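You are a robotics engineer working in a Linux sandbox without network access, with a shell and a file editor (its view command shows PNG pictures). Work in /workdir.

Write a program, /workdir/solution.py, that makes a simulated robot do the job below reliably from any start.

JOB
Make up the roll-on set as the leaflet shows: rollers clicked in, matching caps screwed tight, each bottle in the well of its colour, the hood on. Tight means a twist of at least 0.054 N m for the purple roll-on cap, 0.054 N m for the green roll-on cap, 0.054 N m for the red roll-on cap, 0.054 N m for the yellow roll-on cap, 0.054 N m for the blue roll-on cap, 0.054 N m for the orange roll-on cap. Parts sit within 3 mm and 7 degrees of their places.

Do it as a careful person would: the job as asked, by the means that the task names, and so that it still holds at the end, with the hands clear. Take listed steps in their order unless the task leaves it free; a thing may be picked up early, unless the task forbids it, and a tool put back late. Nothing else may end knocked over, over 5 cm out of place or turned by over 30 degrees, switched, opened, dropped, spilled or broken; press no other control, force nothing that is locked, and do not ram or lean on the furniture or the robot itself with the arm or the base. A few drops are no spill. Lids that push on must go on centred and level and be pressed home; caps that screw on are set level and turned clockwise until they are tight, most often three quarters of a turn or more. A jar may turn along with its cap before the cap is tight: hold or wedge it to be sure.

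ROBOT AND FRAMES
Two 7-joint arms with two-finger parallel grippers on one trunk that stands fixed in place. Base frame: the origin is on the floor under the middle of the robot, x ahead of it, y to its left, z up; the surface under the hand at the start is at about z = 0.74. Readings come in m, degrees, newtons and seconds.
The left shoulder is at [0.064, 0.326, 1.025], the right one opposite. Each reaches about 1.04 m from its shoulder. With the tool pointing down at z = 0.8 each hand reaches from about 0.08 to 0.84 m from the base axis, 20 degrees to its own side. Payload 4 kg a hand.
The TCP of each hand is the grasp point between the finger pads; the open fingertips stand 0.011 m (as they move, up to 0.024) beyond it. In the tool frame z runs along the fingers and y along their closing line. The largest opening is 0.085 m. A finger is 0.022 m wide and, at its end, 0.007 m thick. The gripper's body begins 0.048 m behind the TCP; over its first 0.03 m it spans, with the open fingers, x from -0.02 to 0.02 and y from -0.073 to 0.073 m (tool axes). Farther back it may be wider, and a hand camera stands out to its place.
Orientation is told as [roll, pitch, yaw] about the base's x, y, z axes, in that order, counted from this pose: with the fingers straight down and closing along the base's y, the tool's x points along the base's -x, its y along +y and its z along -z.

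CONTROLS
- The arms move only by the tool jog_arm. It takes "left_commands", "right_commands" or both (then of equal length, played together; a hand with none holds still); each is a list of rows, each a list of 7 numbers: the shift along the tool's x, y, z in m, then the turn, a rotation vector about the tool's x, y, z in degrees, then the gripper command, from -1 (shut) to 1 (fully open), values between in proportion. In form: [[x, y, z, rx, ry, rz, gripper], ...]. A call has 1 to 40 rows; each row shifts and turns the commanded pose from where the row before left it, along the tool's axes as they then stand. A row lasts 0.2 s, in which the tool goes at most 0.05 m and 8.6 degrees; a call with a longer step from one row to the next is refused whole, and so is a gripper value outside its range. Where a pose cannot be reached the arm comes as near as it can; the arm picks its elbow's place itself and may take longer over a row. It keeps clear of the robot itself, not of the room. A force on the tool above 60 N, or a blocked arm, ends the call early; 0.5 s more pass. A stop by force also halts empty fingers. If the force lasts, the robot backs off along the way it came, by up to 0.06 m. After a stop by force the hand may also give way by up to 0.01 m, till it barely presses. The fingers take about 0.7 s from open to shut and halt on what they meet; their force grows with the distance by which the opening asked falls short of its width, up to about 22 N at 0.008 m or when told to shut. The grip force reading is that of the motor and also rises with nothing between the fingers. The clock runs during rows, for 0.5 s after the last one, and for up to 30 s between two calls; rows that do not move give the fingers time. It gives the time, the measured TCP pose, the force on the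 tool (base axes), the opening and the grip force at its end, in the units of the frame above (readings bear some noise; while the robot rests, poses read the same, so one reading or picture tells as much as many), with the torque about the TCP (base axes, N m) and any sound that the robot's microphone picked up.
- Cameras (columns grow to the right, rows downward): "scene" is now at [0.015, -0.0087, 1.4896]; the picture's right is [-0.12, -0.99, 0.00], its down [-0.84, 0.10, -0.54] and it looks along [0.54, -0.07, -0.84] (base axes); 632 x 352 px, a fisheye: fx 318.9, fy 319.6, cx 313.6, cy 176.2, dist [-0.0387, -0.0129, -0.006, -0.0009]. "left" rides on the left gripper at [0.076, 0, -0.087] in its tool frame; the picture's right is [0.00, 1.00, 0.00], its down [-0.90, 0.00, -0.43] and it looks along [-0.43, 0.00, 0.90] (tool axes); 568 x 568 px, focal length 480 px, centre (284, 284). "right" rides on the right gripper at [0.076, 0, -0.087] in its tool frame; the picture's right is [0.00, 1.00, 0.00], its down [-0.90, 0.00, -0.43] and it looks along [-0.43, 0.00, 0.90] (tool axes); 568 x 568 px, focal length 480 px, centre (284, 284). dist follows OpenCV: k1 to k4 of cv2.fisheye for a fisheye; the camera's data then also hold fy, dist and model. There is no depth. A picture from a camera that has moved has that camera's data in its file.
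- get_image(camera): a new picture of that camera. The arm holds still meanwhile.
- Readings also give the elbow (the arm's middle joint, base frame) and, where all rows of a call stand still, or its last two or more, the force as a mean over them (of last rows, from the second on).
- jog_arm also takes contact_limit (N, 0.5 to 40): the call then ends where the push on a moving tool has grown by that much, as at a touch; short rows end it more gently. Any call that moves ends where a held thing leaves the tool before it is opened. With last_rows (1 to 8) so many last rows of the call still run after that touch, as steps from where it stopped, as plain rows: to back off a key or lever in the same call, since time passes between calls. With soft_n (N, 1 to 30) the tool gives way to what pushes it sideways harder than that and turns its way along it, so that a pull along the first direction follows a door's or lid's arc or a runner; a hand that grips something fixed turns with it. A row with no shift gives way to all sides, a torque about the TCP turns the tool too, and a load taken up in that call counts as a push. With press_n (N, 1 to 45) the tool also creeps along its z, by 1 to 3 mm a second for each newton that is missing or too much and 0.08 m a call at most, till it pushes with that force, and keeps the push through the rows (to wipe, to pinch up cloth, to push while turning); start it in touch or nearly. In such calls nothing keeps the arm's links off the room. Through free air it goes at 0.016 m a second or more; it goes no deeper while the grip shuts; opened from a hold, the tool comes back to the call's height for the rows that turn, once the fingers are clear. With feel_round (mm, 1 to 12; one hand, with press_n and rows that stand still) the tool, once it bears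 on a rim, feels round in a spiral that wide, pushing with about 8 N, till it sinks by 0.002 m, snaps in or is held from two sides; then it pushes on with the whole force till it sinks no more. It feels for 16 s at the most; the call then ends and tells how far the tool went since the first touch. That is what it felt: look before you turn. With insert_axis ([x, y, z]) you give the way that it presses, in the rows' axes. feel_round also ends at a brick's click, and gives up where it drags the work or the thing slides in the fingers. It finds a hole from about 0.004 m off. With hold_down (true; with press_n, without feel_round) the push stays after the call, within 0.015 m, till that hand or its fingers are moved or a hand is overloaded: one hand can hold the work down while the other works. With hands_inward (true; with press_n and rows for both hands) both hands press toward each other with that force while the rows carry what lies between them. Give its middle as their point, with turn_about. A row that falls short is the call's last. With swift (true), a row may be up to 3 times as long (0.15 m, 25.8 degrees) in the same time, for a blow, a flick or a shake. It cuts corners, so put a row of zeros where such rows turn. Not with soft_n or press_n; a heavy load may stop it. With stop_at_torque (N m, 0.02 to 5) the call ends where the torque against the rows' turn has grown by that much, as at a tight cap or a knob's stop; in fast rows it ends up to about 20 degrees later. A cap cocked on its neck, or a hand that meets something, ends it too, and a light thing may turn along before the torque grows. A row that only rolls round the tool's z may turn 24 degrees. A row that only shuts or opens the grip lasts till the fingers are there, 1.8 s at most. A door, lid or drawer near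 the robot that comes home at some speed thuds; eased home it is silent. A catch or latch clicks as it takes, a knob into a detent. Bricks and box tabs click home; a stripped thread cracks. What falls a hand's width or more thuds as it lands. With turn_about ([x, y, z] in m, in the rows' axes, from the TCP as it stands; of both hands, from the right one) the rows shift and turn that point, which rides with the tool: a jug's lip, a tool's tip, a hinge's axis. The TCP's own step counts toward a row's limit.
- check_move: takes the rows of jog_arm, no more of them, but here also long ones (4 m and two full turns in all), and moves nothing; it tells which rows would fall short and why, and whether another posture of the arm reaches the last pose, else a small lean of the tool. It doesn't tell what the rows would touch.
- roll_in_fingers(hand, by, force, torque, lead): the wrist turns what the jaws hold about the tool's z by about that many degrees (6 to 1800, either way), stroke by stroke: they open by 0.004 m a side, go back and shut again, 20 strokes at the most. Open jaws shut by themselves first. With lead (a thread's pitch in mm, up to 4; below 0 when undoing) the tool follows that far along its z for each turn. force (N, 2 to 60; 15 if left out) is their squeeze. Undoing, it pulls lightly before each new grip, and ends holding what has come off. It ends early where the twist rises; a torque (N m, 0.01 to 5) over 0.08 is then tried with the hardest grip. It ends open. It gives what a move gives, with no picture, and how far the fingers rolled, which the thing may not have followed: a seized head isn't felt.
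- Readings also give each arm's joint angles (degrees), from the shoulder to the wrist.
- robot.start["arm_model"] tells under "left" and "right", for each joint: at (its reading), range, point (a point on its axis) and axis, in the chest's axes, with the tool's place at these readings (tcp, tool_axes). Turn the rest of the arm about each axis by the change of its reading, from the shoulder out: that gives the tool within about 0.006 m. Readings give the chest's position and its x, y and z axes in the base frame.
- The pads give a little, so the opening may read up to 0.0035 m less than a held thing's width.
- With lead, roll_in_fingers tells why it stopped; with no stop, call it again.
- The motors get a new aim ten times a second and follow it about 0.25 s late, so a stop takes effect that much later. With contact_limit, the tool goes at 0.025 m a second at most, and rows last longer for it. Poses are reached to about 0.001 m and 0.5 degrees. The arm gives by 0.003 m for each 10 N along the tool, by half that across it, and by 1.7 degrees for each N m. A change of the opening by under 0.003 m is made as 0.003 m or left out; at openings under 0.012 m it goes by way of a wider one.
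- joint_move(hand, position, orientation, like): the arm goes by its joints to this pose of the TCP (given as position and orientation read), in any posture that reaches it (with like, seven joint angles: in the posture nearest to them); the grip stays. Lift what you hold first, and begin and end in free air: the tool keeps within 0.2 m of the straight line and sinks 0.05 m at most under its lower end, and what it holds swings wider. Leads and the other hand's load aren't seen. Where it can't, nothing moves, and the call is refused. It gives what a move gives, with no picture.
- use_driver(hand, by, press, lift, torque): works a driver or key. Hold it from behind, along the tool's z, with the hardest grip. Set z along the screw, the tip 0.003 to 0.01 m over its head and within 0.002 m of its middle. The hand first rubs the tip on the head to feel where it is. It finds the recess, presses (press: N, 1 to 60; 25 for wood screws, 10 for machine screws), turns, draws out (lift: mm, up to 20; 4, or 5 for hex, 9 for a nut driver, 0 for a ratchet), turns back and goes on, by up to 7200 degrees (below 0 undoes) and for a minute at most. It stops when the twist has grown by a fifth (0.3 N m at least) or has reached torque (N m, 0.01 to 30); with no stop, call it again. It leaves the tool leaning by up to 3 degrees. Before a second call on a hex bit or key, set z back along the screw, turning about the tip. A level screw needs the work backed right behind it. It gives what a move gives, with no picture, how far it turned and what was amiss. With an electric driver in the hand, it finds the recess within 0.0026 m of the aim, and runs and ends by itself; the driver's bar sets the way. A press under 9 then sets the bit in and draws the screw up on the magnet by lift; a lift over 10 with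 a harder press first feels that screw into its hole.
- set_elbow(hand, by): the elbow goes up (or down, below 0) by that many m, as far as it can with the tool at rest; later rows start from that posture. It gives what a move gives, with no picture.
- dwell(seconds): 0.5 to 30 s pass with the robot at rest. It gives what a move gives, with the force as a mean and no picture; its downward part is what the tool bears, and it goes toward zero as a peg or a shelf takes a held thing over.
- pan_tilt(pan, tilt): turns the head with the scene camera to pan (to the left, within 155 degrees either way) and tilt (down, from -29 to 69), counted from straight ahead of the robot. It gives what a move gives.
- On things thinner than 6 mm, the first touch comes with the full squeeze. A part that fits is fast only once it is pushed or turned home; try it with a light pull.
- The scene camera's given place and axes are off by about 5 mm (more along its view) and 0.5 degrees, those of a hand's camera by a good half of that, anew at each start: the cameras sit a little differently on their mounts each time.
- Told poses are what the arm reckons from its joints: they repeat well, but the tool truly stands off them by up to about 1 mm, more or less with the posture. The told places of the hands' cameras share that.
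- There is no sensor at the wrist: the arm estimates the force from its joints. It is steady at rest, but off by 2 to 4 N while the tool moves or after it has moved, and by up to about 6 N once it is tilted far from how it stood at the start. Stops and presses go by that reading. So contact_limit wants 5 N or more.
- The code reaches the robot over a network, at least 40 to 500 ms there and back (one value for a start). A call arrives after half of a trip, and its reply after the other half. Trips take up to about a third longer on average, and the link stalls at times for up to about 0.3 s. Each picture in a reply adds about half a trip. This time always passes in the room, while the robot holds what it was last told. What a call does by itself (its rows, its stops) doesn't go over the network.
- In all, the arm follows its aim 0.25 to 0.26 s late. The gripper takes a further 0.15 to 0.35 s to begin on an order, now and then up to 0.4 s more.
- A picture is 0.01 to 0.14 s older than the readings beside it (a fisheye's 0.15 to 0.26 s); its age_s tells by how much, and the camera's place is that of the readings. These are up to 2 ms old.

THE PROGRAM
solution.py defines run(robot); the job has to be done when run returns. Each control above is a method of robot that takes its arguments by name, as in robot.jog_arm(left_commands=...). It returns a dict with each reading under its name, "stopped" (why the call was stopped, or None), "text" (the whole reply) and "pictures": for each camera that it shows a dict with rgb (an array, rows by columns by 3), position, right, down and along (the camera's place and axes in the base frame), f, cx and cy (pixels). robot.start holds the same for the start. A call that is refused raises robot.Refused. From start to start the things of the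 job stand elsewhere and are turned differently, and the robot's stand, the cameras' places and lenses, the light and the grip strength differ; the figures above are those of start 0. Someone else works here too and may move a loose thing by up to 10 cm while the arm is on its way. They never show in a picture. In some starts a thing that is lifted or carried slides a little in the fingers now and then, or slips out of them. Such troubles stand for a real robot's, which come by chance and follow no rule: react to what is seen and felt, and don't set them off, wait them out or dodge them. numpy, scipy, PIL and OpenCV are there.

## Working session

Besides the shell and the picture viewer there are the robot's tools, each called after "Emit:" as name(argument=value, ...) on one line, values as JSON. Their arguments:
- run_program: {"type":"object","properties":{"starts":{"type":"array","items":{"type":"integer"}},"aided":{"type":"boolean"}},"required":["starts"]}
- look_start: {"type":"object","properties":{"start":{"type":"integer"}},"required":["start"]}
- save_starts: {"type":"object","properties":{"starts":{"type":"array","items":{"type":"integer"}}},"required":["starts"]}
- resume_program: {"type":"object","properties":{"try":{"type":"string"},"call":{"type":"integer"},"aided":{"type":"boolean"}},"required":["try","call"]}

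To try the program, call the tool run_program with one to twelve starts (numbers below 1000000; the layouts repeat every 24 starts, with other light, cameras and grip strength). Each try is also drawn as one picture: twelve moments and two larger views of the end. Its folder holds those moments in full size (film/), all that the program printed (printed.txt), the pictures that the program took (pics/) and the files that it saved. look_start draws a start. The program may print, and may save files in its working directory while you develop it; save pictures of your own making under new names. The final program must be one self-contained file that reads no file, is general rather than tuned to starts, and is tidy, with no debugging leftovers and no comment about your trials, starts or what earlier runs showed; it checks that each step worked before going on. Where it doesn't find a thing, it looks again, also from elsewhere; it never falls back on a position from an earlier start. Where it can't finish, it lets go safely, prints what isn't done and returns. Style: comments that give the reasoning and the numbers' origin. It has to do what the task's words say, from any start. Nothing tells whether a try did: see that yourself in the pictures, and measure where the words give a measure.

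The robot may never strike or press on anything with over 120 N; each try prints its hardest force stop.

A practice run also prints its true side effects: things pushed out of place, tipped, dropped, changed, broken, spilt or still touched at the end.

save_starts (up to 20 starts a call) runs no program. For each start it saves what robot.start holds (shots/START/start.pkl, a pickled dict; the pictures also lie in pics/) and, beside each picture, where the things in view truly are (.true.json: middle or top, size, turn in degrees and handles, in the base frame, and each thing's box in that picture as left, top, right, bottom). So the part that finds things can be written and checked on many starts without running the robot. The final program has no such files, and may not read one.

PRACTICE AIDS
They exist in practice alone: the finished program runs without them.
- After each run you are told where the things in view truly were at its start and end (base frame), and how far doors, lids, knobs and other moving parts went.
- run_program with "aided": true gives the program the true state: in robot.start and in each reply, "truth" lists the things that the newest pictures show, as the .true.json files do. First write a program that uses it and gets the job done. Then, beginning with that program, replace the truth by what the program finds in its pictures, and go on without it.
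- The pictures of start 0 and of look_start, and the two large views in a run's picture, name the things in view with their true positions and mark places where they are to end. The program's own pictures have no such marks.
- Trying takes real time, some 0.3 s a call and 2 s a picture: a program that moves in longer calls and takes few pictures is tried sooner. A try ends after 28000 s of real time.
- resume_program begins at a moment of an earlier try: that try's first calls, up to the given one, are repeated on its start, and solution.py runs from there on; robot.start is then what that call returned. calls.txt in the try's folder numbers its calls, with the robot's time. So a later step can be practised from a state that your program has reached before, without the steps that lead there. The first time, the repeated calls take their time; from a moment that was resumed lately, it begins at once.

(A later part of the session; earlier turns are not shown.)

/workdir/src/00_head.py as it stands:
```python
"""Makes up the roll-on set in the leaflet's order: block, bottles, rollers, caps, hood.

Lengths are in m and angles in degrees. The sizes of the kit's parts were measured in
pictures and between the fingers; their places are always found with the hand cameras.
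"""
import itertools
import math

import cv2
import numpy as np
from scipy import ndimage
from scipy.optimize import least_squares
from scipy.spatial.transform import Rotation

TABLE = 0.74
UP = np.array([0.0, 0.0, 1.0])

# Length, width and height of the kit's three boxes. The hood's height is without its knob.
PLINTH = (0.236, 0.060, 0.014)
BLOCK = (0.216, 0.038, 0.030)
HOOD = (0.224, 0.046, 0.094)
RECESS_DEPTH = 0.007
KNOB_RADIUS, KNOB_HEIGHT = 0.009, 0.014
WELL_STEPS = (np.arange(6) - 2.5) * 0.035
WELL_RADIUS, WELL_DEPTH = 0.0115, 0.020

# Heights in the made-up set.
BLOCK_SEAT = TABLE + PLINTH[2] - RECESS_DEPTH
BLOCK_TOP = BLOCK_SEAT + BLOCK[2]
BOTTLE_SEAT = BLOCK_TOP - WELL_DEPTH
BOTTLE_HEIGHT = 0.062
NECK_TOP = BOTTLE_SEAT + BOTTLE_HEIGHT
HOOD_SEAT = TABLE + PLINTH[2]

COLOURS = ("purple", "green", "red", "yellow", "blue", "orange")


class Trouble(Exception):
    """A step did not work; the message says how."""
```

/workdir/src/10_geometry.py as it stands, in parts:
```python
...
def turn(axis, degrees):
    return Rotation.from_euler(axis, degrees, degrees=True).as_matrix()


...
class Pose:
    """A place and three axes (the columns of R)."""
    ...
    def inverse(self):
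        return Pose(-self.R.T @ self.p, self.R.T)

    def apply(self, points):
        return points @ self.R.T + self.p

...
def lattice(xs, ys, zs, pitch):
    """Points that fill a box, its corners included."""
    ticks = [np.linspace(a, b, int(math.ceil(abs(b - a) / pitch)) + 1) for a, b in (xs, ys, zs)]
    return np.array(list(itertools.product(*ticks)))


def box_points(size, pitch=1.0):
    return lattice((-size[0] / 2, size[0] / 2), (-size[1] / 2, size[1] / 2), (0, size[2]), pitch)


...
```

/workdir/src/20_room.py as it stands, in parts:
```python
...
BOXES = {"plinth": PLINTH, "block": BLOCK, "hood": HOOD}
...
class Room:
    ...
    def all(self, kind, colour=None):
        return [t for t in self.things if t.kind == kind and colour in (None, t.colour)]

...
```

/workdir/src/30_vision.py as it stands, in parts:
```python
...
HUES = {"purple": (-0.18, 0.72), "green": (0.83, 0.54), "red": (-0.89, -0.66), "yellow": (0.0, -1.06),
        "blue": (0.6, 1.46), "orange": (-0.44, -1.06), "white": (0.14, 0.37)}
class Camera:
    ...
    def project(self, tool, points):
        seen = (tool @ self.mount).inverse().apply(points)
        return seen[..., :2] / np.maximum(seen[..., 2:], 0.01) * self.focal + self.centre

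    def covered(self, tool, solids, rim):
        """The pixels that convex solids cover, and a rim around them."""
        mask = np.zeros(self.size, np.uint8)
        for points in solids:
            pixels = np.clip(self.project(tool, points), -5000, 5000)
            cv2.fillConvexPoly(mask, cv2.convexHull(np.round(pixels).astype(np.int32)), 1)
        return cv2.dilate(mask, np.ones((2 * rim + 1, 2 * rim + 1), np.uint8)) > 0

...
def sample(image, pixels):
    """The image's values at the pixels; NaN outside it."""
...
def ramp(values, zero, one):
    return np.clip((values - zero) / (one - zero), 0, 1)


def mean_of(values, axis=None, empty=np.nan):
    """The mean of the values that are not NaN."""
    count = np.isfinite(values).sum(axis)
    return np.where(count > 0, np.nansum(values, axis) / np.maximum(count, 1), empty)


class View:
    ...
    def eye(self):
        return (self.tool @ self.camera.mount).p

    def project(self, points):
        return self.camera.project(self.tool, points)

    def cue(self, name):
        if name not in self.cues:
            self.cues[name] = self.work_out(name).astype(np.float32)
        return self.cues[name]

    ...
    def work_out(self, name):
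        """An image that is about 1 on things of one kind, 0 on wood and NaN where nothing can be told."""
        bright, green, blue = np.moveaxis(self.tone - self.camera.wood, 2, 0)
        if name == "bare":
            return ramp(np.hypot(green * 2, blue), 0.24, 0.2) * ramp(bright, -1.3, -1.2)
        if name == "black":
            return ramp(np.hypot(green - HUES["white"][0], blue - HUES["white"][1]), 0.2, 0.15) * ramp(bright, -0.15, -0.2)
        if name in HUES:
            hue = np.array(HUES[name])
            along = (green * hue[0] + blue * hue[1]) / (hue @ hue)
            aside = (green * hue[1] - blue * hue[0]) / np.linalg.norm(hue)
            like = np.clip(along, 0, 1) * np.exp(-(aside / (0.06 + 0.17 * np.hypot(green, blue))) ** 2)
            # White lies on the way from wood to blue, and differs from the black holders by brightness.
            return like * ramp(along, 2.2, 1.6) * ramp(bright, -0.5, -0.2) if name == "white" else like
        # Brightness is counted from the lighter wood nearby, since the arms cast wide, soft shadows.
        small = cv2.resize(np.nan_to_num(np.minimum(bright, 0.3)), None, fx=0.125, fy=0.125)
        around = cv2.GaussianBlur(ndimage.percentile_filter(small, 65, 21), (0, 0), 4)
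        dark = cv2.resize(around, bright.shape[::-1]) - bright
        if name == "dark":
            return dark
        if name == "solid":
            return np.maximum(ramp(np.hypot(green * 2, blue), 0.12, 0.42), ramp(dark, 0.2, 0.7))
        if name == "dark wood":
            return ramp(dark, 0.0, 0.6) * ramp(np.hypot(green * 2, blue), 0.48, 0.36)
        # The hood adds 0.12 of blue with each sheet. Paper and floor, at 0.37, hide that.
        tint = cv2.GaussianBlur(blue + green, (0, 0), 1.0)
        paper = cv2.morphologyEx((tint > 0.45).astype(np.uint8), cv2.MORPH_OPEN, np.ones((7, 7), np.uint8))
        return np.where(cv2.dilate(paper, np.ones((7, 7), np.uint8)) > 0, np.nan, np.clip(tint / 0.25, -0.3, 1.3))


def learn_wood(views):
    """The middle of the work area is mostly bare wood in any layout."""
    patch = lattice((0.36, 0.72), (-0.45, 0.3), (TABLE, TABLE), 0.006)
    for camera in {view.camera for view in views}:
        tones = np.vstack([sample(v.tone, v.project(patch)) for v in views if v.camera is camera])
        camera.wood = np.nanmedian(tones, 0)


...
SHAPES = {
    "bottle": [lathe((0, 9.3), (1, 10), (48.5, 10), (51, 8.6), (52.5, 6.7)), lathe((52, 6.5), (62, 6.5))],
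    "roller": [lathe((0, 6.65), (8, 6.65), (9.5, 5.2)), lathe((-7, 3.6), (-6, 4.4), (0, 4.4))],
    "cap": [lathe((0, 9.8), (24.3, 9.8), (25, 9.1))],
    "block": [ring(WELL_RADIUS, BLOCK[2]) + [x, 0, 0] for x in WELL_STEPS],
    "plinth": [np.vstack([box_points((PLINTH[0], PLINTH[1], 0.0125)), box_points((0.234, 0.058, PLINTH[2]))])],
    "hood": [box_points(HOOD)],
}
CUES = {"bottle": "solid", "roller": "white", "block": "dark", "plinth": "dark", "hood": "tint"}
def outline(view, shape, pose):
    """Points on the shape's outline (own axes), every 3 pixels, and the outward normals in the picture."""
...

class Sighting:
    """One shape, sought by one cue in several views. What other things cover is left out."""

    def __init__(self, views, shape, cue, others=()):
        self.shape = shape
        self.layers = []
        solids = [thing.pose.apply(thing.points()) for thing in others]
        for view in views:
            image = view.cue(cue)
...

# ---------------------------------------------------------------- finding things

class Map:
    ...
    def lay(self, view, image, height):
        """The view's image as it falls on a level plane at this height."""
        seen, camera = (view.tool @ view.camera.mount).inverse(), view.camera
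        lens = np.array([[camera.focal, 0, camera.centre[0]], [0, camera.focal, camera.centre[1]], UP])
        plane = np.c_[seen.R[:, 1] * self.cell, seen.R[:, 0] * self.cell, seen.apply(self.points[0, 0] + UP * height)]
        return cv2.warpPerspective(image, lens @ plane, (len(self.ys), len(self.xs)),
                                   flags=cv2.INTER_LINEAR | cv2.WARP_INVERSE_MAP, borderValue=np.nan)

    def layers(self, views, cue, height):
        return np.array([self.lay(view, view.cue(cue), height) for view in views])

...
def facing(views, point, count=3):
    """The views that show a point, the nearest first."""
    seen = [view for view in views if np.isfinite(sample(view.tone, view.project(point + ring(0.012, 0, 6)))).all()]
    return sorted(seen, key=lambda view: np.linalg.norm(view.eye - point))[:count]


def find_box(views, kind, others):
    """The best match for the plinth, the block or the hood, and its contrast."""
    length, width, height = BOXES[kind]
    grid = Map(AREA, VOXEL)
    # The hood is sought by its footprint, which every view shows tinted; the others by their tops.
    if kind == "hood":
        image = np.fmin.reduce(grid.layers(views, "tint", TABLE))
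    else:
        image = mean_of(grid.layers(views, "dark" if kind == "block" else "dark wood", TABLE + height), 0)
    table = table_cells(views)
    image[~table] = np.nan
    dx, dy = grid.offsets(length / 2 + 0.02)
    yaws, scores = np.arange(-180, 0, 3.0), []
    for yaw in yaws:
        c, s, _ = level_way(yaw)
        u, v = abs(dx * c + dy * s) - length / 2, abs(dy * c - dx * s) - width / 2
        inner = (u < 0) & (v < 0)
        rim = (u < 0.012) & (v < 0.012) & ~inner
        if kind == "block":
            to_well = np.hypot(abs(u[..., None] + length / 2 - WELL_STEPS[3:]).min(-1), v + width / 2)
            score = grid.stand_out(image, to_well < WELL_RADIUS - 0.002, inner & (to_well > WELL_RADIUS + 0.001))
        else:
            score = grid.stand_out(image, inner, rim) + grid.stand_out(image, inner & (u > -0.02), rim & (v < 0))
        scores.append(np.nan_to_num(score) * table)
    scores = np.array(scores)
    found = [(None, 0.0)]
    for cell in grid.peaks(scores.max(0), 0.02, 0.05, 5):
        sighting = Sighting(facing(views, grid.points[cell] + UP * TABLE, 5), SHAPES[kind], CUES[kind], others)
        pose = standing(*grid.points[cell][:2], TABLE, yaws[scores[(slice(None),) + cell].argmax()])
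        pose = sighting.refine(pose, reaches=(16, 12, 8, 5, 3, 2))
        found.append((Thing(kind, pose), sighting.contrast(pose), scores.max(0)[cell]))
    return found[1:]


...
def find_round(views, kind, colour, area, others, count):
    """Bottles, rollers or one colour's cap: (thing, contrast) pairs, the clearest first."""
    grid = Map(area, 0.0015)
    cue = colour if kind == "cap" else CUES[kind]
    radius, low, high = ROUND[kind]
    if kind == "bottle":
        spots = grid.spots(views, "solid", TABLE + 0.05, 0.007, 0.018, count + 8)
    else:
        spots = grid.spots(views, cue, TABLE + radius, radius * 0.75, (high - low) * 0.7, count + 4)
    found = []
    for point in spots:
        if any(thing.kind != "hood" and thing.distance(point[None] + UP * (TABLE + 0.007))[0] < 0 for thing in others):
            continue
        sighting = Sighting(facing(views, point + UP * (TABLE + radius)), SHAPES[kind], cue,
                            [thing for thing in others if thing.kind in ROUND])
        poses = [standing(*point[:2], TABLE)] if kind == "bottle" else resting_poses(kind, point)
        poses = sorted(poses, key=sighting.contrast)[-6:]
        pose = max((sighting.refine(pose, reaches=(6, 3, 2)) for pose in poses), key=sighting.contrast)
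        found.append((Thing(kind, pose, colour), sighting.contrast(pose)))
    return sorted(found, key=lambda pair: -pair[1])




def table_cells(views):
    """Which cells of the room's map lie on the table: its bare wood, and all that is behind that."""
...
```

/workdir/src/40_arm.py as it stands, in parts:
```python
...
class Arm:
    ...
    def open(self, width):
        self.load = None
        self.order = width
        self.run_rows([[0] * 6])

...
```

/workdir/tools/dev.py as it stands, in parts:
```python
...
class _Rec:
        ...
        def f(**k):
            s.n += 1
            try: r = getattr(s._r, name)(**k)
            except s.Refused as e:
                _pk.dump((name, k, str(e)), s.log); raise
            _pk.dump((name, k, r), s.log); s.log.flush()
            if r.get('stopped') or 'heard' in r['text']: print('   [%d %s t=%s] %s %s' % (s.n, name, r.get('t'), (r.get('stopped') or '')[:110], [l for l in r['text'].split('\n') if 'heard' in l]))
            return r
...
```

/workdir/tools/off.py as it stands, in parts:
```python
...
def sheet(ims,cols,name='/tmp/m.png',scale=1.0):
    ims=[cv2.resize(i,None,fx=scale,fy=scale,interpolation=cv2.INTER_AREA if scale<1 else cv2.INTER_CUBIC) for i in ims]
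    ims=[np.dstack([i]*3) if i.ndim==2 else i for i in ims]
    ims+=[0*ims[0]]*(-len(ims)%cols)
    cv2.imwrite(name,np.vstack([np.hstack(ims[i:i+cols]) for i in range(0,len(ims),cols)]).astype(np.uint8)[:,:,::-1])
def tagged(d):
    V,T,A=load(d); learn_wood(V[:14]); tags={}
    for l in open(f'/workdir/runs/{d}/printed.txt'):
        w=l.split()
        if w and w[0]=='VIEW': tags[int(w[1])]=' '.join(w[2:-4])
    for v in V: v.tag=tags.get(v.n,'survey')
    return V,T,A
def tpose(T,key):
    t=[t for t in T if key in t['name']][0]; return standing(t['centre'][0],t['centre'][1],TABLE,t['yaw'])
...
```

View /tmp/m.png

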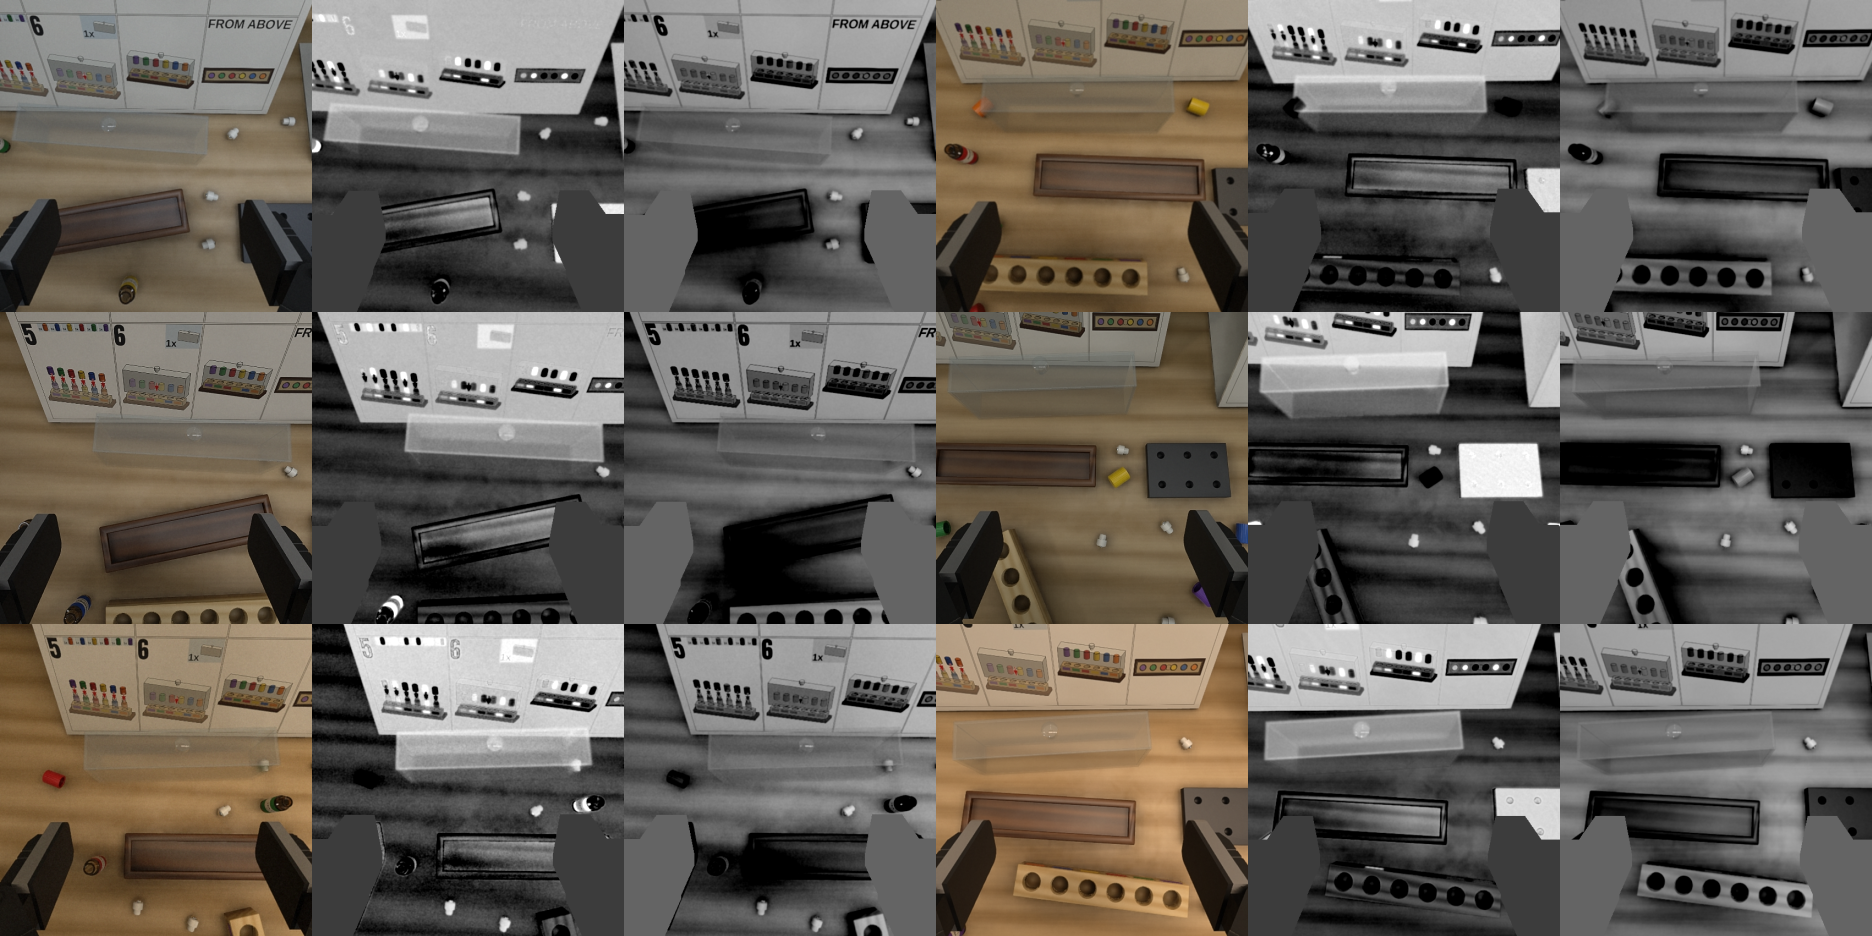

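```bash
cd /workdir && python3 - <<'E'
p='src/30_vision.py'; s=open(p).read()
a=s.index('        # The hood adds 0.12 of blue'); b=s.index('def learn_wood')
s=s[:a]+'''        raise KeyError(name)


'''+s[b:]
s=s.replace('''        if name in HUES:
            hue''','''        # The hood's top greys the wood by about 0.3; paper is at 0.41 or more.
        tint = cv2.GaussianBlur(blue + green, (0, 0), 1.0)
        if name == "tint":
            return np.clip(tint / 0.3, -0.2, 1.0)
        if name == "glazed":
            return ramp(tint, 0.1, 0.22) * ramp(tint, 0.42, 0.36)
        if name in HUES:
            hue''')
s=s.replace('''    "hood": [box_points(HOOD)],''','''    "hood": [box_points((HOOD[0], HOOD[1], 0.0)) + UP * HOOD[2]],''')
a=s.index('class Sighting:'); b=s.index('# ---------------------------------------------------------------- finding things')
s=s[:a]+'''def uncovered(view, cue, things):
    """The cue, less what the things cover. The hood covers nothing."""
    solids = [thing.pose.apply(thing.points()) for thing in things if thing.kind != "hood"]
    return np.where(view.camera.covered(view.tool, solids, 3), np.float32(np.nan), view.cue(cue))


class Sighting:
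    """One shape, sought by one cue in several views. What other things cover is left out."""

    def __init__(self, views, shape, cue, others=()):
        self.shape = shape
        corners = np.vstack(shape)
        self.middle = (corners.min(0) + corners.max(0)) / 2
        self.long_axis = np.ptp(corners, axis=0).argmax()
        self.layers = [(view, uncovered(view, cue, others)) for view in views]

    def profiles(self, pose, offsets):
        """The cue across the outline, at these offsets (pixels, outward)."""
        for view, image in self.layers:
            points, normals = outline(view, self.shape, pose)
            pixels = view.project(pose.apply(points))
            yield view, points, normals, pixels, sample(image, pixels[:, None] + normals[:, None] * offsets[:, None])

    def contrast(self, pose):
        """How much stronger the cue is just inside the outline than just outside.
        It counts for less where few points are seen, or where only a part of the shape's length fits."""
        found = np.vstack([np.zeros((0, 2))] + [
            np.c_[points[:, self.long_axis], values[:, 0] - values[:, 1]]
            for _, points, _, _, values in self.profiles(pose, np.array([-2.5, 2.5]))])
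        along, steps = found[np.isfinite(found[:, 1])].T
        if not len(steps):
            return 0.0
        sixth = np.digitize(along, np.linspace(along.min(), along.max(), 7)[1:-1])
        means = ndimage.mean(steps, sixth, np.unique(sixth))
        return float((means.mean() - means.std() / 2) * len(steps) / (len(steps) + 10))

    def moved(self, pose, shift, spin):
        pivot, R = pose.apply(self.middle), turn("z", spin)
        return Pose(pivot + shift + R @ (pose.p - pivot), R @ pose.R)

    def settle(self, pose, shift, spin):
        """The best of all poses within a level shift and a spin. The root keeps a few strong edges from winning."""
        spans = np.diag([shift, shift, spin])
        trials = lattice((-1, 1), (-1, 1), (-1, 1), 0.17)
        offsets = np.arange(-40, 40.1, 0.5)
        votes = -1e-6 * abs(trials).sum(1)
        for view, points, normals, pixels, values in self.profiles(pose, offsets):
            fall = np.sqrt(np.fmax(0, -ndimage.gaussian_filter1d(values, 2.4, axis=1, order=1, truncate=2)))
            motion = [((view.project(self.moved(pose, [x, y, 0], a).apply(points)) - pixels) * normals).sum(1)
                      for x, y, a in spans]
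            index = np.clip(np.rint((trials @ motion - offsets[0]) * 2), 0, len(offsets) - 1).astype(int)
            votes += fall[np.arange(len(points)), index].sum(1)
        x, y, a = trials[votes.argmax()] @ spans
        return self.moved(pose, [x, y, 0], a)

    def edges(self, pose, reach):
        """For each outline point, the steepest fall of the cue within reach (pixels)."""
        offsets = np.arange(-reach - 1.5, reach + 1.51, 0.25)
        found = []
        for view, points, normals, pixels, values in self.profiles(pose, offsets):
            seen = np.isfinite(values).all(1)
            if seen.sum() >= 8:
                fall = -ndimage.gaussian_filter1d(values[seen], 3, axis=1, order=1, mode="nearest")[:, 6:-6]
                weight = np.sqrt(np.clip(fall.max(1) / max(np.percentile(fall.max(1), 70), 1e-6), 0, 1))
                targets = pixels[seen] + normals[seen] * offsets[6:-6][fall.argmax(1)][:, None]
                found.append((view, points[seen], normals[seen], targets, weight))
        return found

    def solve(self, place, spread, reaches):
        """The parameters, all zero at first, for which place() puts the outline on the edges.
        Spread is how far each may be off. One more parameter takes up the edge's shift by blur."""
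        spread = np.r_[spread, 0.5]
        x = np.zeros(len(spread))
        for reach in reaches:
            edges = self.edges(place((x * spread)[:-1]), reach)

            def misfit(trial):
                pose = place((trial * spread)[:-1])
                return np.concatenate([trial] + [
                    (((view.project(pose.apply(points)) - targets) * normals).sum(1) + trial[-1] * spread[-1]) * weight
                    for view, points, normals, targets, weight in edges])

            x = least_squares(misfit, x, loss="soft_l1", f_scale=max(0.4, reach / 5), max_nfev=6).x
        return (x * spread)[:-1]

    def refine(self, pose, shift=0.006, spin=3.0, rise=0.0):
        """The pose, shifted and turned on the table to fit; its height may change by about rise."""
        pose = self.settle(pose, shift, spin)
        x = self.solve(lambda x: self.moved(pose, x[:3], x[3]), [0.003, 0.003, rise, spin], (4, 2, 1.5))
        return self.moved(pose, x[:3], x[3])


def calibrate(camera, views, block):
    """Corrects the camera's place on the hand, which is told about 3 mm and 0.3 degrees wrong,
    so that views from all sides agree on the block's wells. Gives the block's pose."""
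    sighting = Sighting(views, SHAPES["block"], "dark")
    told = camera.mount

    def place(x):
        camera.mount = told @ Pose(x[3:6], Rotation.from_rotvec(x[6:], degrees=True).as_matrix())
        return sighting.moved(block, [x[0], x[1], 0], x[2])

    return place(sighting.solve(place, [0.005, 0.005, 2.0] + [0.002] * 3 + [0.3] * 3, (14, 8, 4, 2, 1.5)))


'''+s[b:]
s=s.replace('''    def layers(self, views, cue, height):
        return np.array([self.lay(view, view.cue(cue), height) for view in views])''','''    def layers(self, views, cue, height, others=()):
        return np.array([self.lay(view, uncovered(view, cue, others), height) for view in views])''')
a=s.index('    # The hood is sought by its footprint'); b=s.index('    table = table_cells(views)\n    image[~table]')
s=s[:a]+'''    cue = {"plinth": "dark wood", "block": "dark", "hood": "glazed"}[kind]
    image = mean_of(grid.layers(views, cue, TABLE + height, others), 0)
'''+s[b:]
s=s.replace('''        pose = sighting.refine(pose, reaches=(16, 12, 8, 5, 3, 2))
''','''        pose = sighting.refine(sighting.settle(pose, 0.01, 4.0), 0.004, 1.5)
''').replace("facing(views, grid.points[cell] + UP * TABLE, 5)","facing(views, grid.points[cell] + UP * (TABLE + height), 4)")
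s=s.replace('''        poses = sorted(poses, key=sighting.contrast)[-6:]
        pose = max((sighting.refine(pose, reaches=(6, 3, 2)) for pose in poses), key=sighting.contrast)
''','''        poses = [sighting.settle(pose, 0.004, 12.0) for pose in sorted(poses, key=sighting.contrast)[-5:]]
        pose = sighting.refine(max(poses, key=sighting.contrast), 0.002, 12.0)
''')
open(p,'w').write(s)
E
cat > /tmp/t1.py <<'E'
exec(open('/workdir/tools/off.py').read())
def near(T,key,p):
    c=[t for t in T if key in t['name']]
    if not c: return -1
    t=min(c,key=lambda t:np.linalg.norm(np.array(t['centre'][:2])-p[:2])); return 1000*np.linalg.norm(np.array(t['centre'][:2])-p[:2])
def err(T,kind,p):
    t=tpose(T,kind); return '(%.1f %.1f %.1f %.1fdeg)'%(*(1000*(p.p-t.p)),(p.yaw-t.yaw+90)%180-90)
for d in sys.argv[1:]:
    t0=time.time(); V,T,A=tagged(d); S=V[:14]; print(d); things=[]
    for kind in ('block','plinth','hood'):
        F=find_box(S,kind,things); b=max(F,key=lambda f:f[1]+f[2]/2)[0]; things.append(b)
        print('  ',kind,' '.join('%.0fmm/c%.2f/s%.2f'%(near(T,kind,b.pose.p),c,s) for b,c,s in F))
        if kind=='block':
            for n,a in A.items():
                m0=a.camera.mount; W=[v for v in V if v.tag=='block' and v.arm==n]
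                p=calibrate(a.camera,W+facing([v for v in S if v.arm==n],b.pose.p,2),b.pose); dm=m0.inverse()@a.camera.mount
                print('     cal',n,err(T,'block',p),np.round(dm.p*1000,1),np.round(Rotation.from_matrix(dm.R).as_rotvec(degrees=True),2),' '.join(err(T,'block',Sighting([v],SHAPES['block'],'dark').refine(p,0.002,1,0.002)) for v in W))
        else:
            W=[v for v in V if v.tag==kind]
            print('      close',' '.join(err(T,kind,(q:=(g:=Sighting(w,SHAPES[kind],CUES[kind],things[:-1])).refine(b.pose,rise=0.001)))+'%.2f'%g.contrast(q) for w in [W[:2]]+[[v] for v in W]))
    print('%.1fs'%(time.time()-t0))
E
python3 /tmp/t1.py 016_start{0,1,3} > /tmp/o1 & python3 /tmp/t1.py 016_start{6,7,9,11} > /tmp/o2; wait; cat /tmp/o1 /tmp/o2
```

```text
016_start0
   block 4mm/c0.56/s0.72 39mm/c0.37/s0.62 31mm/c0.45/s0.59 671mm/c0.19/s0.52 704mm/c0.21/s0.49
     cal left (-0.5 0.2 0.0 0.5deg) [ 1.9 -1.8  4.7] [-0.19  0.08 -0.56] (-0.8 0.0 -0.7 0.6deg) (-0.3 0.1 0.2 0.5deg) (-0.8 0.3 -0.3 0.2deg) (-0.4 0.1 -0.1 0.5deg)
     cal right (0.3 0.2 0.0 -0.0deg) [ 2.1 -1.1 -1. ] [-0.23  0.23 -0.17] (0.2 -0.1 -0.5 0.2deg) (0.1 0.3 0.4 -0.0deg) (0.2 0.6 -0.8 -0.2deg) (0.2 0.3 -0.2 -0.0deg)
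   plinth 1mm/c0.50/s0.77 633mm/c0.08/s0.51 598mm/c-0.02/s0.49 341mm/c0.09/s0.45 142mm/c0.02/s0.44
      close (-0.3 -0.2 -0.4 -0.3deg)0.56 (-0.3 -0.4 -0.8 -0.3deg)0.53 (-0.3 0.1 -0.4 -0.2deg)0.58 (-0.7 -0.8 -0.4 -0.3deg)0.51 (-0.6 -0.7 -0.6 -0.2deg)0.54
   hood 3mm/c0.30/s1.48 128mm/c0.04/s0.76 104mm/c0.02/s0.68 71mm/c0.01/s0.68 41mm/c-0.01/s0.64
      close (-0.8 -0.4 -6.2 0.0deg)0.71 (-0.8 -3.4 2.7 0.1deg)0.71 (-2.4 1.8 0.7 0.1deg)0.40 (-2.4 -4.1 0.4 0.1deg)0.43 (-1.3 -1.3 -4.7 -0.1deg)0.84
22.8s
016_start1
   block 2mm/c0.56/s0.86 37mm/c0.43/s0.79 33mm/c0.36/s0.78 68mm/c0.28/s0.64 71mm/c0.28/s0.61
     cal left (-0.3 -0.7 0.0 -0.3deg) [ 0.9  1.  -0.2] [-0.37 -0.37 -0.29] (-0.2 -1.2 -0.4 -0.3deg) (-0.5 -0.5 -0.0 -0.2deg) (-0.2 -0.5 -0.3 -0.5deg) (-0.0 -0.5 0.4 -0.2deg)
     cal right (0.2 -0.3 0.0 -0.2deg) [ 0.2 -1.3  3.2] [ 0.03 -0.3   0.04] (0.2 -0.8 -0.5 -0.2deg) (0.0 -0.3 0.1 -0.2deg) (0.1 0.2 -0.8 -0.3deg) (0.4 -0.2 0.2 -0.2deg)
   plinth 1mm/c0.51/s0.59 260mm/c0.07/s0.58 544mm/c0.12/s0.48 88mm/c0.02/s0.47 150mm/c0.01/s0.45
      close (1.1 -0.6 0.0 0.3deg)0.54 (1.2 -0.5 -0.1 0.2deg)0.51 (0.9 -0.7 0.7 0.2deg)0.54 (0.7 -0.0 -0.3 0.2deg)0.50 (0.8 -0.1 -0.4 0.3deg)0.48
   hood 2mm/c0.39/s1.45 487mm/c0.02/s0.69 50mm/c-0.01/s0.62 146mm/c0.01/s0.62 471mm/c0.35/s0.60
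      close (1.1 0.3 -4.9 0.0deg)0.88 (1.1 0.2 -4.7 0.0deg)0.88 (0.6 1.2 -2.7 0.1deg)0.80 (1.1 0.2 -4.4 0.1deg)0.92
22.3s
016_start3
   block 1mm/c0.68/s0.80 34mm/c0.57/s0.75 36mm/c0.44/s0.63 69mm/c0.39/s0.59 613mm/c0.12/s0.54
     cal left (0.4 -0.5 0.0 -0.3deg) [ 0.3 -5.1  3.5] [-0.26 -0.12 -0.13] (-0.0 0.1 -1.0 -0.6deg) (0.6 -0.4 0.4 -0.4deg) (0.5 -0.9 -0.7 -0.2deg) (0.1 -0.8 0.5 -0.3deg)
     cal right (0.0 -0.4 0.0 -0.4deg) [-2.1 -1.2  3.6] [-0.11  0.56 -0.02] (-0.0 0.0 -1.2 -0.7deg) (0.3 -0.3 0.7 -0.4deg) (0.1 -0.9 -0.9 -0.4deg) (-0.1 -0.4 0.3 -0.4deg)
   plinth 1mm/c0.57/s0.71 105mm/c0.03/s0.51 589mm/c0.04/s0.48 76mm/c0.01/s0.45 283mm/c0.05/s0.45
      close (0.5 -0.4 0.7 0.2deg)0.59 (0.4 -0.4 0.0 0.2deg)0.51 (0.5 -0.4 1.0 0.3deg)0.64 (0.2 -0.1 -0.2 0.2deg)0.50 (0.1 -0.7 -0.0 0.2deg)0.53
   hood 1mm/c0.39/s1.43 110mm/c0.00/s0.69 70mm/c0.01/s0.62 68mm/c-0.01/s0.62 450mm/c0.01/s0.61
      close (0.6 -0.6 -4.6 0.1deg)0.74 (0.4 -3.7 4.4 0.1deg)0.65 (0.3 -1.6 -2.7 0.1deg)0.46 (0.3 -0.6 -3.8 0.1deg)0.97 (0.6 -0.5 -4.6 0.1deg)0.93
21.8s
016_start6
   block 2mm/c0.64/s0.89 37mm/c0.46/s0.84 33mm/c0.58/s0.82 72mm/c0.41/s0.68 68mm/c0.28/s0.64
     cal left (-1.3 -0.3 0.0 -0.3deg) [ 0.9 -0.2 -8.2] [-0.13  0.02 -0.47] (-1.2 0.0 -0.6 -0.7deg) (-1.3 -0.4 0.4 -0.3deg) (-1.4 -0.3 -0.6 -0.2deg) (-1.5 -0.2 0.3 -0.2deg)
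     cal right (-1.0 -0.8 0.0 -0.1deg) [-1.2 -1.  -0.6] [-0.1   0.06  0.14] (-0.4 -0.2 -1.0 -0.3deg) (-0.8 -1.0 0.4 -0.1deg) (-1.5 -1.1 -1.1 -0.2deg) (-1.0 -0.5 0.3 -0.1deg)
   plinth 1mm/c0.47/s0.97 84mm/c0.03/s0.58 127mm/c0.03/s0.58 73mm/c0.27/s0.56 91mm/c0.02/s0.53
      close (-0.1 0.0 0.3 -0.2deg)0.46 (-0.2 0.0 -0.4 -0.2deg)0.37 (-0.1 0.1 0.5 -0.2deg)0.51 (-0.3 -0.2 -0.3 -0.1deg)0.32 (0.0 -0.2 -0.1 -0.1deg)0.38
   hood 37mm/c0.13/s0.75 496mm/c-0.01/s0.47 132mm/c0.03/s0.47 465mm/c-0.00/s0.46 383mm/c0.42/s0.46
      close (-26.2 -381.7 0.0 -1.9deg)0.00 (-26.2 -381.7 0.0 -1.9deg)0.00 (-26.2 -381.7 0.0 -1.9deg)0.00 (-26.2 -381.7 0.0 -1.9deg)0.00 (-26.2 -381.7 0.0 -1.9deg)0.00
23.7s
016_start7
   block 2mm/c0.59/s0.67 33mm/c0.52/s0.62 37mm/c0.38/s0.60 71mm/c0.25/s0.51 704mm/c0.04/s0.50
     cal left (-1.2 -0.5 0.0 -1.1deg) [-4.8  0.9 -1.6] [0.2  0.16 0.28] (-0.5 -0.3 -0.8 -1.3deg) (-1.2 -0.8 0.4 -1.1deg) (-1.5 -0.7 -0.7 -1.1deg) (-1.4 -0.3 0.3 -1.1deg)
     cal right (1.0 -0.3 0.0 -0.3deg) [ 2.  -0.4 -1.9] [-0.17  0.   -0.07] (1.5 -0.0 -0.7 -0.3deg) (1.0 -0.4 0.1 -0.3deg) (0.6 -0.3 -0.8 -0.3deg) (1.0 -0.0 0.5 -0.3deg)
   plinth 2mm/c0.47/s0.64 616mm/c0.09/s0.49 323mm/c0.06/s0.48 585mm/c-0.04/s0.48 494mm/c0.12/s0.45
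      close (-0.6 -1.5 1.3 -0.6deg)0.59 (-0.8 -1.2 0.0 -0.6deg)0.59 (-0.5 -1.7 1.1 -0.6deg)0.60 (-0.7 -0.1 -0.2 -0.4deg)0.54 (-1.3 -1.5 -0.2 -0.7deg)0.54
   hood 3mm/c0.19/s1.27 555mm/c-0.00/s0.74 620mm/c0.01/s0.68 81mm/c0.02/s0.62 135mm/c0.07/s0.61
      close (-0.1 -1.8 -4.9 -0.5deg)0.61 (-0.1 -1.6 -4.8 -0.5deg)0.82 (-0.6 -2.3 -3.6 -0.5deg)0.37 (0.1 -1.4 -2.1 -0.4deg)0.86 (-0.6 -1.7 -5.1 -0.5deg)0.75
22.4s
016_start9
   block 3mm/c0.62/s0.95 37mm/c0.42/s0.78 33mm/c0.43/s0.77 67mm/c0.30/s0.67 72mm/c0.28/s0.64
     cal left (0.2 0.1 0.0 -0.1deg) [ 0.9 -3.  -1.2] [-0.18  0.02 -0.29] (0.7 0.6 -0.5 -0.6deg) (0.4 0.1 0.3 -0.1deg) (-0.2 -0.1 -0.8 -0.3deg) (0.1 0.5 0.4 -0.1deg)
     cal right (0.0 0.4 0.0 0.7deg) [-1.   1.6 -2.2] [ 0.81 -0.3  -1.03] (0.7 0.8 -0.4 0.6deg) (0.2 0.2 1.4 0.8deg) (-0.1 0.4 -0.8 0.4deg) (-0.1 1.1 1.2 0.9deg)
   plinth 5mm/c0.33/s0.83 312mm/c0.07/s0.64 29mm/c0.26/s0.52 104mm/c0.03/s0.50 337mm/c0.09/s0.49
      close (0.6 1.7 2.9 1.3deg)0.39 (0.1 7.2 -5.2 1.3deg)0.31 (0.7 2.1 2.3 1.3deg)0.39 (-0.4 2.2 1.2 1.3deg)0.32 (-0.7 5.9 -4.8 1.3deg)0.29
   hood 2mm/c0.60/s0.94 110mm/c0.20/s0.46 127mm/c0.04/s0.43 116mm/c0.03/s0.43 68mm/c-0.02/s0.43
      close (0.6 0.8 -3.6 0.9deg)0.55 (0.6 0.3 -4.1 0.9deg)0.61 (0.7 1.1 -4.3 0.8deg)0.41 (-0.3 1.4 -4.0 0.9deg)0.58 (-0.4 -1.2 -4.1 0.9deg)0.61
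21.4s
016_start11
   block 4mm/c0.65/s0.86 37mm/c0.42/s0.73 33mm/c0.42/s0.70 68mm/c0.29/s0.60 72mm/c0.30/s0.56
     cal left (-0.4 -0.0 0.0 0.2deg) [ 0.   0.1 -3. ] [-0.4   0.24  0.02] (-0.4 -0.1 0.3 0.1deg) (-0.4 0.0 -0.3 0.2deg)
     cal right (0.1 -0.1 0.0 0.3deg) [1.  1.4 3.9] [-0.31  0.17 -0.02] (0.1 -0.4 -0.6 0.5deg) (0.0 -0.2 0.1 0.3deg) (0.2 -0.2 0.0 0.3deg) (0.0 -0.1 -0.1 0.3deg)
   plinth 1mm/c0.45/s0.58 361mm/c0.01/s0.49 45mm/c-0.01/s0.47 495mm/c0.06/s0.47 411mm/c-0.10/s0.45
      close (0.9 0.7 0.4 -0.1deg)0.60 (0.8 0.8 -0.5 -0.1deg)0.57 (1.0 0.6 0.7 -0.1deg)0.60 (0.6 0.8 -0.7 -0.2deg)0.55 (0.7 0.6 -0.5 -0.2deg)0.57
   hood 1mm/c0.81/s1.81 26mm/c-0.03/s0.74 423mm/c0.00/s0.71 94mm/c-0.01/s0.71 54mm/c-0.01/s0.70
      close (0.3 -0.1 -5.6 -0.5deg)0.89 (0.3 -0.9 -2.6 -0.5deg)0.79 (-1.4 2.2 1.1 -0.4deg)0.67 (0.5 -2.7 0.8 -0.5deg)0.76 (0.2 -0.5 -4.3 -0.5deg)0.84
17.4s
```

```bash
cd /workdir && python3 - <<'E'
p='src/30_vision.py'; s=open(p).read()
a=s.index('    def solve(self, place'); b=s.index('    def refine(self')
s=s[:a]+'''    def solve(self, place, spread, reaches):
        """The parameters, all zero at first, for which place() puts the outline on the edges.
        Spread is how far each may be off. One more parameter takes up the edge's shift by blur."""
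        spread = np.r_[spread, 0.5]
        x = np.zeros(len(spread))
        for reach in reaches:
            edges = self.edges(place((x * spread)[:-1]), reach)
            if not edges:
                break

            def misfit(trial):
                pose = place((trial * spread)[:-1])
                return trial[-1] * spread[-1] + np.concatenate([
                    ((view.project(pose.apply(points)) - targets) * normals).sum(1)
                    for view, points, normals, targets, _ in edges])

            errors = misfit(x)
            slopes = np.array([misfit(x + 0.01 * way) - errors for way in np.eye(len(x))]) / 0.01
            step = np.zeros(len(x))
            for _ in range(6):
                weights = np.concatenate([edge[4] for edge in edges]) / (1 + ((errors + step @ slopes) * 3 / reach) ** 2)
                step = -np.linalg.solve(slopes * weights @ slopes.T + np.eye(len(x)), slopes * weights @ errors + x)
            x += step
        return (x * spread)[:-1]

'''+s[b:]
s=s.replace('''                weight = np.sqrt(np.clip(fall.max(1) / max(np.percentile(fall.max(1), 70), 1e-6), 0, 1))
''','''                # A view's points share their errors, so together they count as 50 at the most.
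                weight = ramp(fall.max(1), 0, max(np.percentile(fall.max(1), 70), 1e-6)) * min(1, 50 / seen.sum())
''')
s=s.replace('''[0.005, 0.005, 2.0] + [0.002] * 3 + [0.3] * 3, (14, 8, 4, 2, 1.5)''','''[0.005, 0.005, 2.0, 0.002, 0.002, 0.004, 0.2, 0.2, 0.1], (16, 10, 6, 3, 2, 2)''')
s=s.replace("(4, 2, 1.5))","(4, 3, 2, 2))")
open(p,'w').write(s)
E
sed -i '/^from scipy.optimize/d' src/00_head.py
cat > /tmp/t2.py <<'E'
exec(open('/workdir/tools/off.py').read())
for d in sys.argv[1:]:
    V,T,A=tagged(d); S=V[:14]
    for n,a in A.items():
        m0=a.camera.mount; W=[v for v in V if v.tag=='block' and v.arm==n]; t=tpose(T,'block')
        p=calibrate(a.camera,W+facing([v for v in S if v.arm==n],t.p,2),t); dm=m0.inverse()@a.camera.mount
        print(d,n,np.round((p.p-t.p)*1000,1),'%.1f'%(p.yaw-t.yaw),np.round(dm.p*1000,1),np.round(Rotation.from_matrix(dm.R).as_rotvec(degrees=True),2))
    for kind in ('hood','plinth'):
        W=[v for v in V if v.tag==kind]; g=Sighting(W,SHAPES[kind],CUES[kind]); p=g.refine(tpose(T,kind),rise=0.003)
        H=BOXES[kind][2]
        def place(x): q=g.moved(p,x[:3],x[3]); return Pose(q.p,q.R@np.diag([1+x[4],1+x[5],1]))
        x=g.solve(place,[0.003,0.003,0.005,1,0.03,0.1],(4,3,2,2))
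        print('     ',kind,'top z %.1f'%(1000*(p.p[2]+x[2]-TABLE+H)),'L %.1f W %.1f'%(BOXES[kind][0]*1000*(1+x[4]),BOXES[kind][1]*1000*(1+x[5])))
E
python3 /tmp/t2.py 016_start{0,1,3,6,7,9,11}
```

```text
016_start0 left [-0.5  0.2  0. ] -0.0 [ 1.4 -0.7  4.2] [ 0.12  0.2  -0.09]
016_start0 right [0.3 0.2 0. ] -0.1 [ 2.  -0.8 -1.3] [-0.16  0.24 -0.04]
      hood top z 90.2 L 222.9 W 45.9
      plinth top z 15.4 L 234.1 W 59.2
016_start1 left [-0.3 -0.7  0. ] -0.3 [ 0.8  1.1 -0.3] [-0.35 -0.34 -0.2 ]
016_start1 right [ 0.2 -0.4  0. ] -0.2 [-0.1 -1.3  3.1] [ 0.05 -0.23  0.01]
      hood top z 89.3 L 224.3 W 46.2
      plinth top z 14.7 L 235.1 W 59.4
016_start3 left [ 0.4 -0.6  0. ] -0.4 [ 0.6 -4.4  3.4] [-0.08 -0.22  0.01]
016_start3 right [ 0.  -0.4  0. ] -0.5 [-1.5 -1.2  3.5] [-0.1   0.42  0.02]
      hood top z 90.2 L 223.3 W 46.0
      plinth top z 15.7 L 234.4 W 59.3
016_start6 left [-1.4 -0.3  0. ] -0.7 [ 1.6  0.8 -8.7] [ 0.16 -0.17 -0.12]
016_start6 right [-1.  -0.7  0. ] 0.0 [-1.1 -0.5 -1.9] [0.01 0.06 0.05]
      hood top z 89.4 L 224.8 W 46.4
      plinth top z 16.5 L 234.5 W 59.4
016_start7 left [-1.2 -0.5  0. ] -0.8 [-4.6  0.1 -1.5] [-0.    0.11  0.02]
016_start7 right [ 1.  -0.3  0. ] -0.3 [ 1.9 -0.3 -2.1] [-0.14  0.03 -0.03]
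      hood top z 89.4 L 224.2 W 46.5
      plinth top z 16.0 L 233.8 W 59.1
016_start9 left [0.3 0.1 0. ] -0.4 [ 1.4 -2.2 -2. ] [ 0.03 -0.1  -0.07]
016_start9 right [0.1 0.4 0. ] -0.3 [-1.6 -1.1 -2.3] [ 0.08 -0.16 -0.02]
      hood top z 90.6 L 224.4 W 47.0
      plinth top z 16.7 L 234.3 W 59.1
016_start11 left [-0.4 -0.   0. ] 0.2 [ 0.8  1.3 -3.1] [-0.11  0.07  0.  ]
016_start11 right [ 0.2 -0.1  0. ] 0.3 [1.2 1.5 3.8] [-0.3   0.13 -0.02]
      hood top z 88.5 L 224.2 W 46.1
      plinth top z 15.3 L 234.1 W 59.2
```

```bash
cd /workdir && grep -l -i hood tools/p*.py; grep -i -A6 hood tools/p11.py | head -20; sed -i 's/HOOD = (0.224, 0.046, 0.094)/HOOD = (0.224, 0.046, 0.090)/; s/KNOB_RADIUS, KNOB_HEIGHT = 0.009, 0.014/KNOB_RADIUS, KNOB_HEIGHT = 0.009, 0.018/' src/00_head.py
python3 - <<'E'
p='/workdir/src/30_vision.py'; s=open(p).read()
s=s.replace('''    "plinth": [np.vstack([box_points((PLINTH[0], PLINTH[1], 0.0125)), box_points((0.234, 0.058, PLINTH[2]))])],''','''    "plinth": [box_points((PLINTH[0] - 0.001, PLINTH[1] - 0.0007, PLINTH[2] - 0.0005))],''')
open(p,'w').write(s)
E
cat >> tools/off.py <<'E'
def calibrated(d):
    V,T,A=tagged(d)
    for n,a in A.items():
        t=tpose(T,'block'); calibrate(a.camera,[v for v in V if v.tag=='block' and v.arm==n]+facing([v for v in V[:14] if v.arm==n],t.p,2),t)
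    return V,T,A
E
cat > /tmp/s.py <<'E'
exec(open('/workdir/tools/off.py').read())
ims=[]
for d in sys.argv[1:]:
    V,T,A=calibrated(d)
    for v in V:
        if 'cap' in v.tag or 'roller' in v.tag: ims.append(np.clip(v.rgb[224:344,224:344]*1.4,0,255).astype(np.uint8))
sheet(ims,14,scale=1.15)
E
python3 /tmp/s.py 016_start{0,1,3,6,7,9,11}
```

```text
tools/p1.py
tools/p11.py
    b.rel(h,[0,0,0.03],step=0.01); look(b,h,'g2'); r=b.call('dwell',seconds=2); print(b.last['right_wrist_force'],tr(b.r.get_image(camera='scene'),'hood'))
    b.rel(h,[0,0,-0.04],step=0.005,contact_limit=5); b.grip(h,0.035); b.rel(h,[0,0,0.1])
    R=rpy(0,0,-80); p=np.array([0.635,0.033,0.757])
    b.jm(h,p+[0,0,0.15],R,like=best(h,p,R)); b.grip(h,0.075); b.go(h,p+[0,0,0.008]); b.grip(h,0); b.rel(h,[0,0,0.08]); b.rel(h,[-0.065,0.06,0]); b.rel(h,[0,0,-0.06]);b.rel(h,[0,0,-0.04],step=0.005,contact_limit=5); b.grip(h,0.075); b.rel(h,[0,0,0.15])
```

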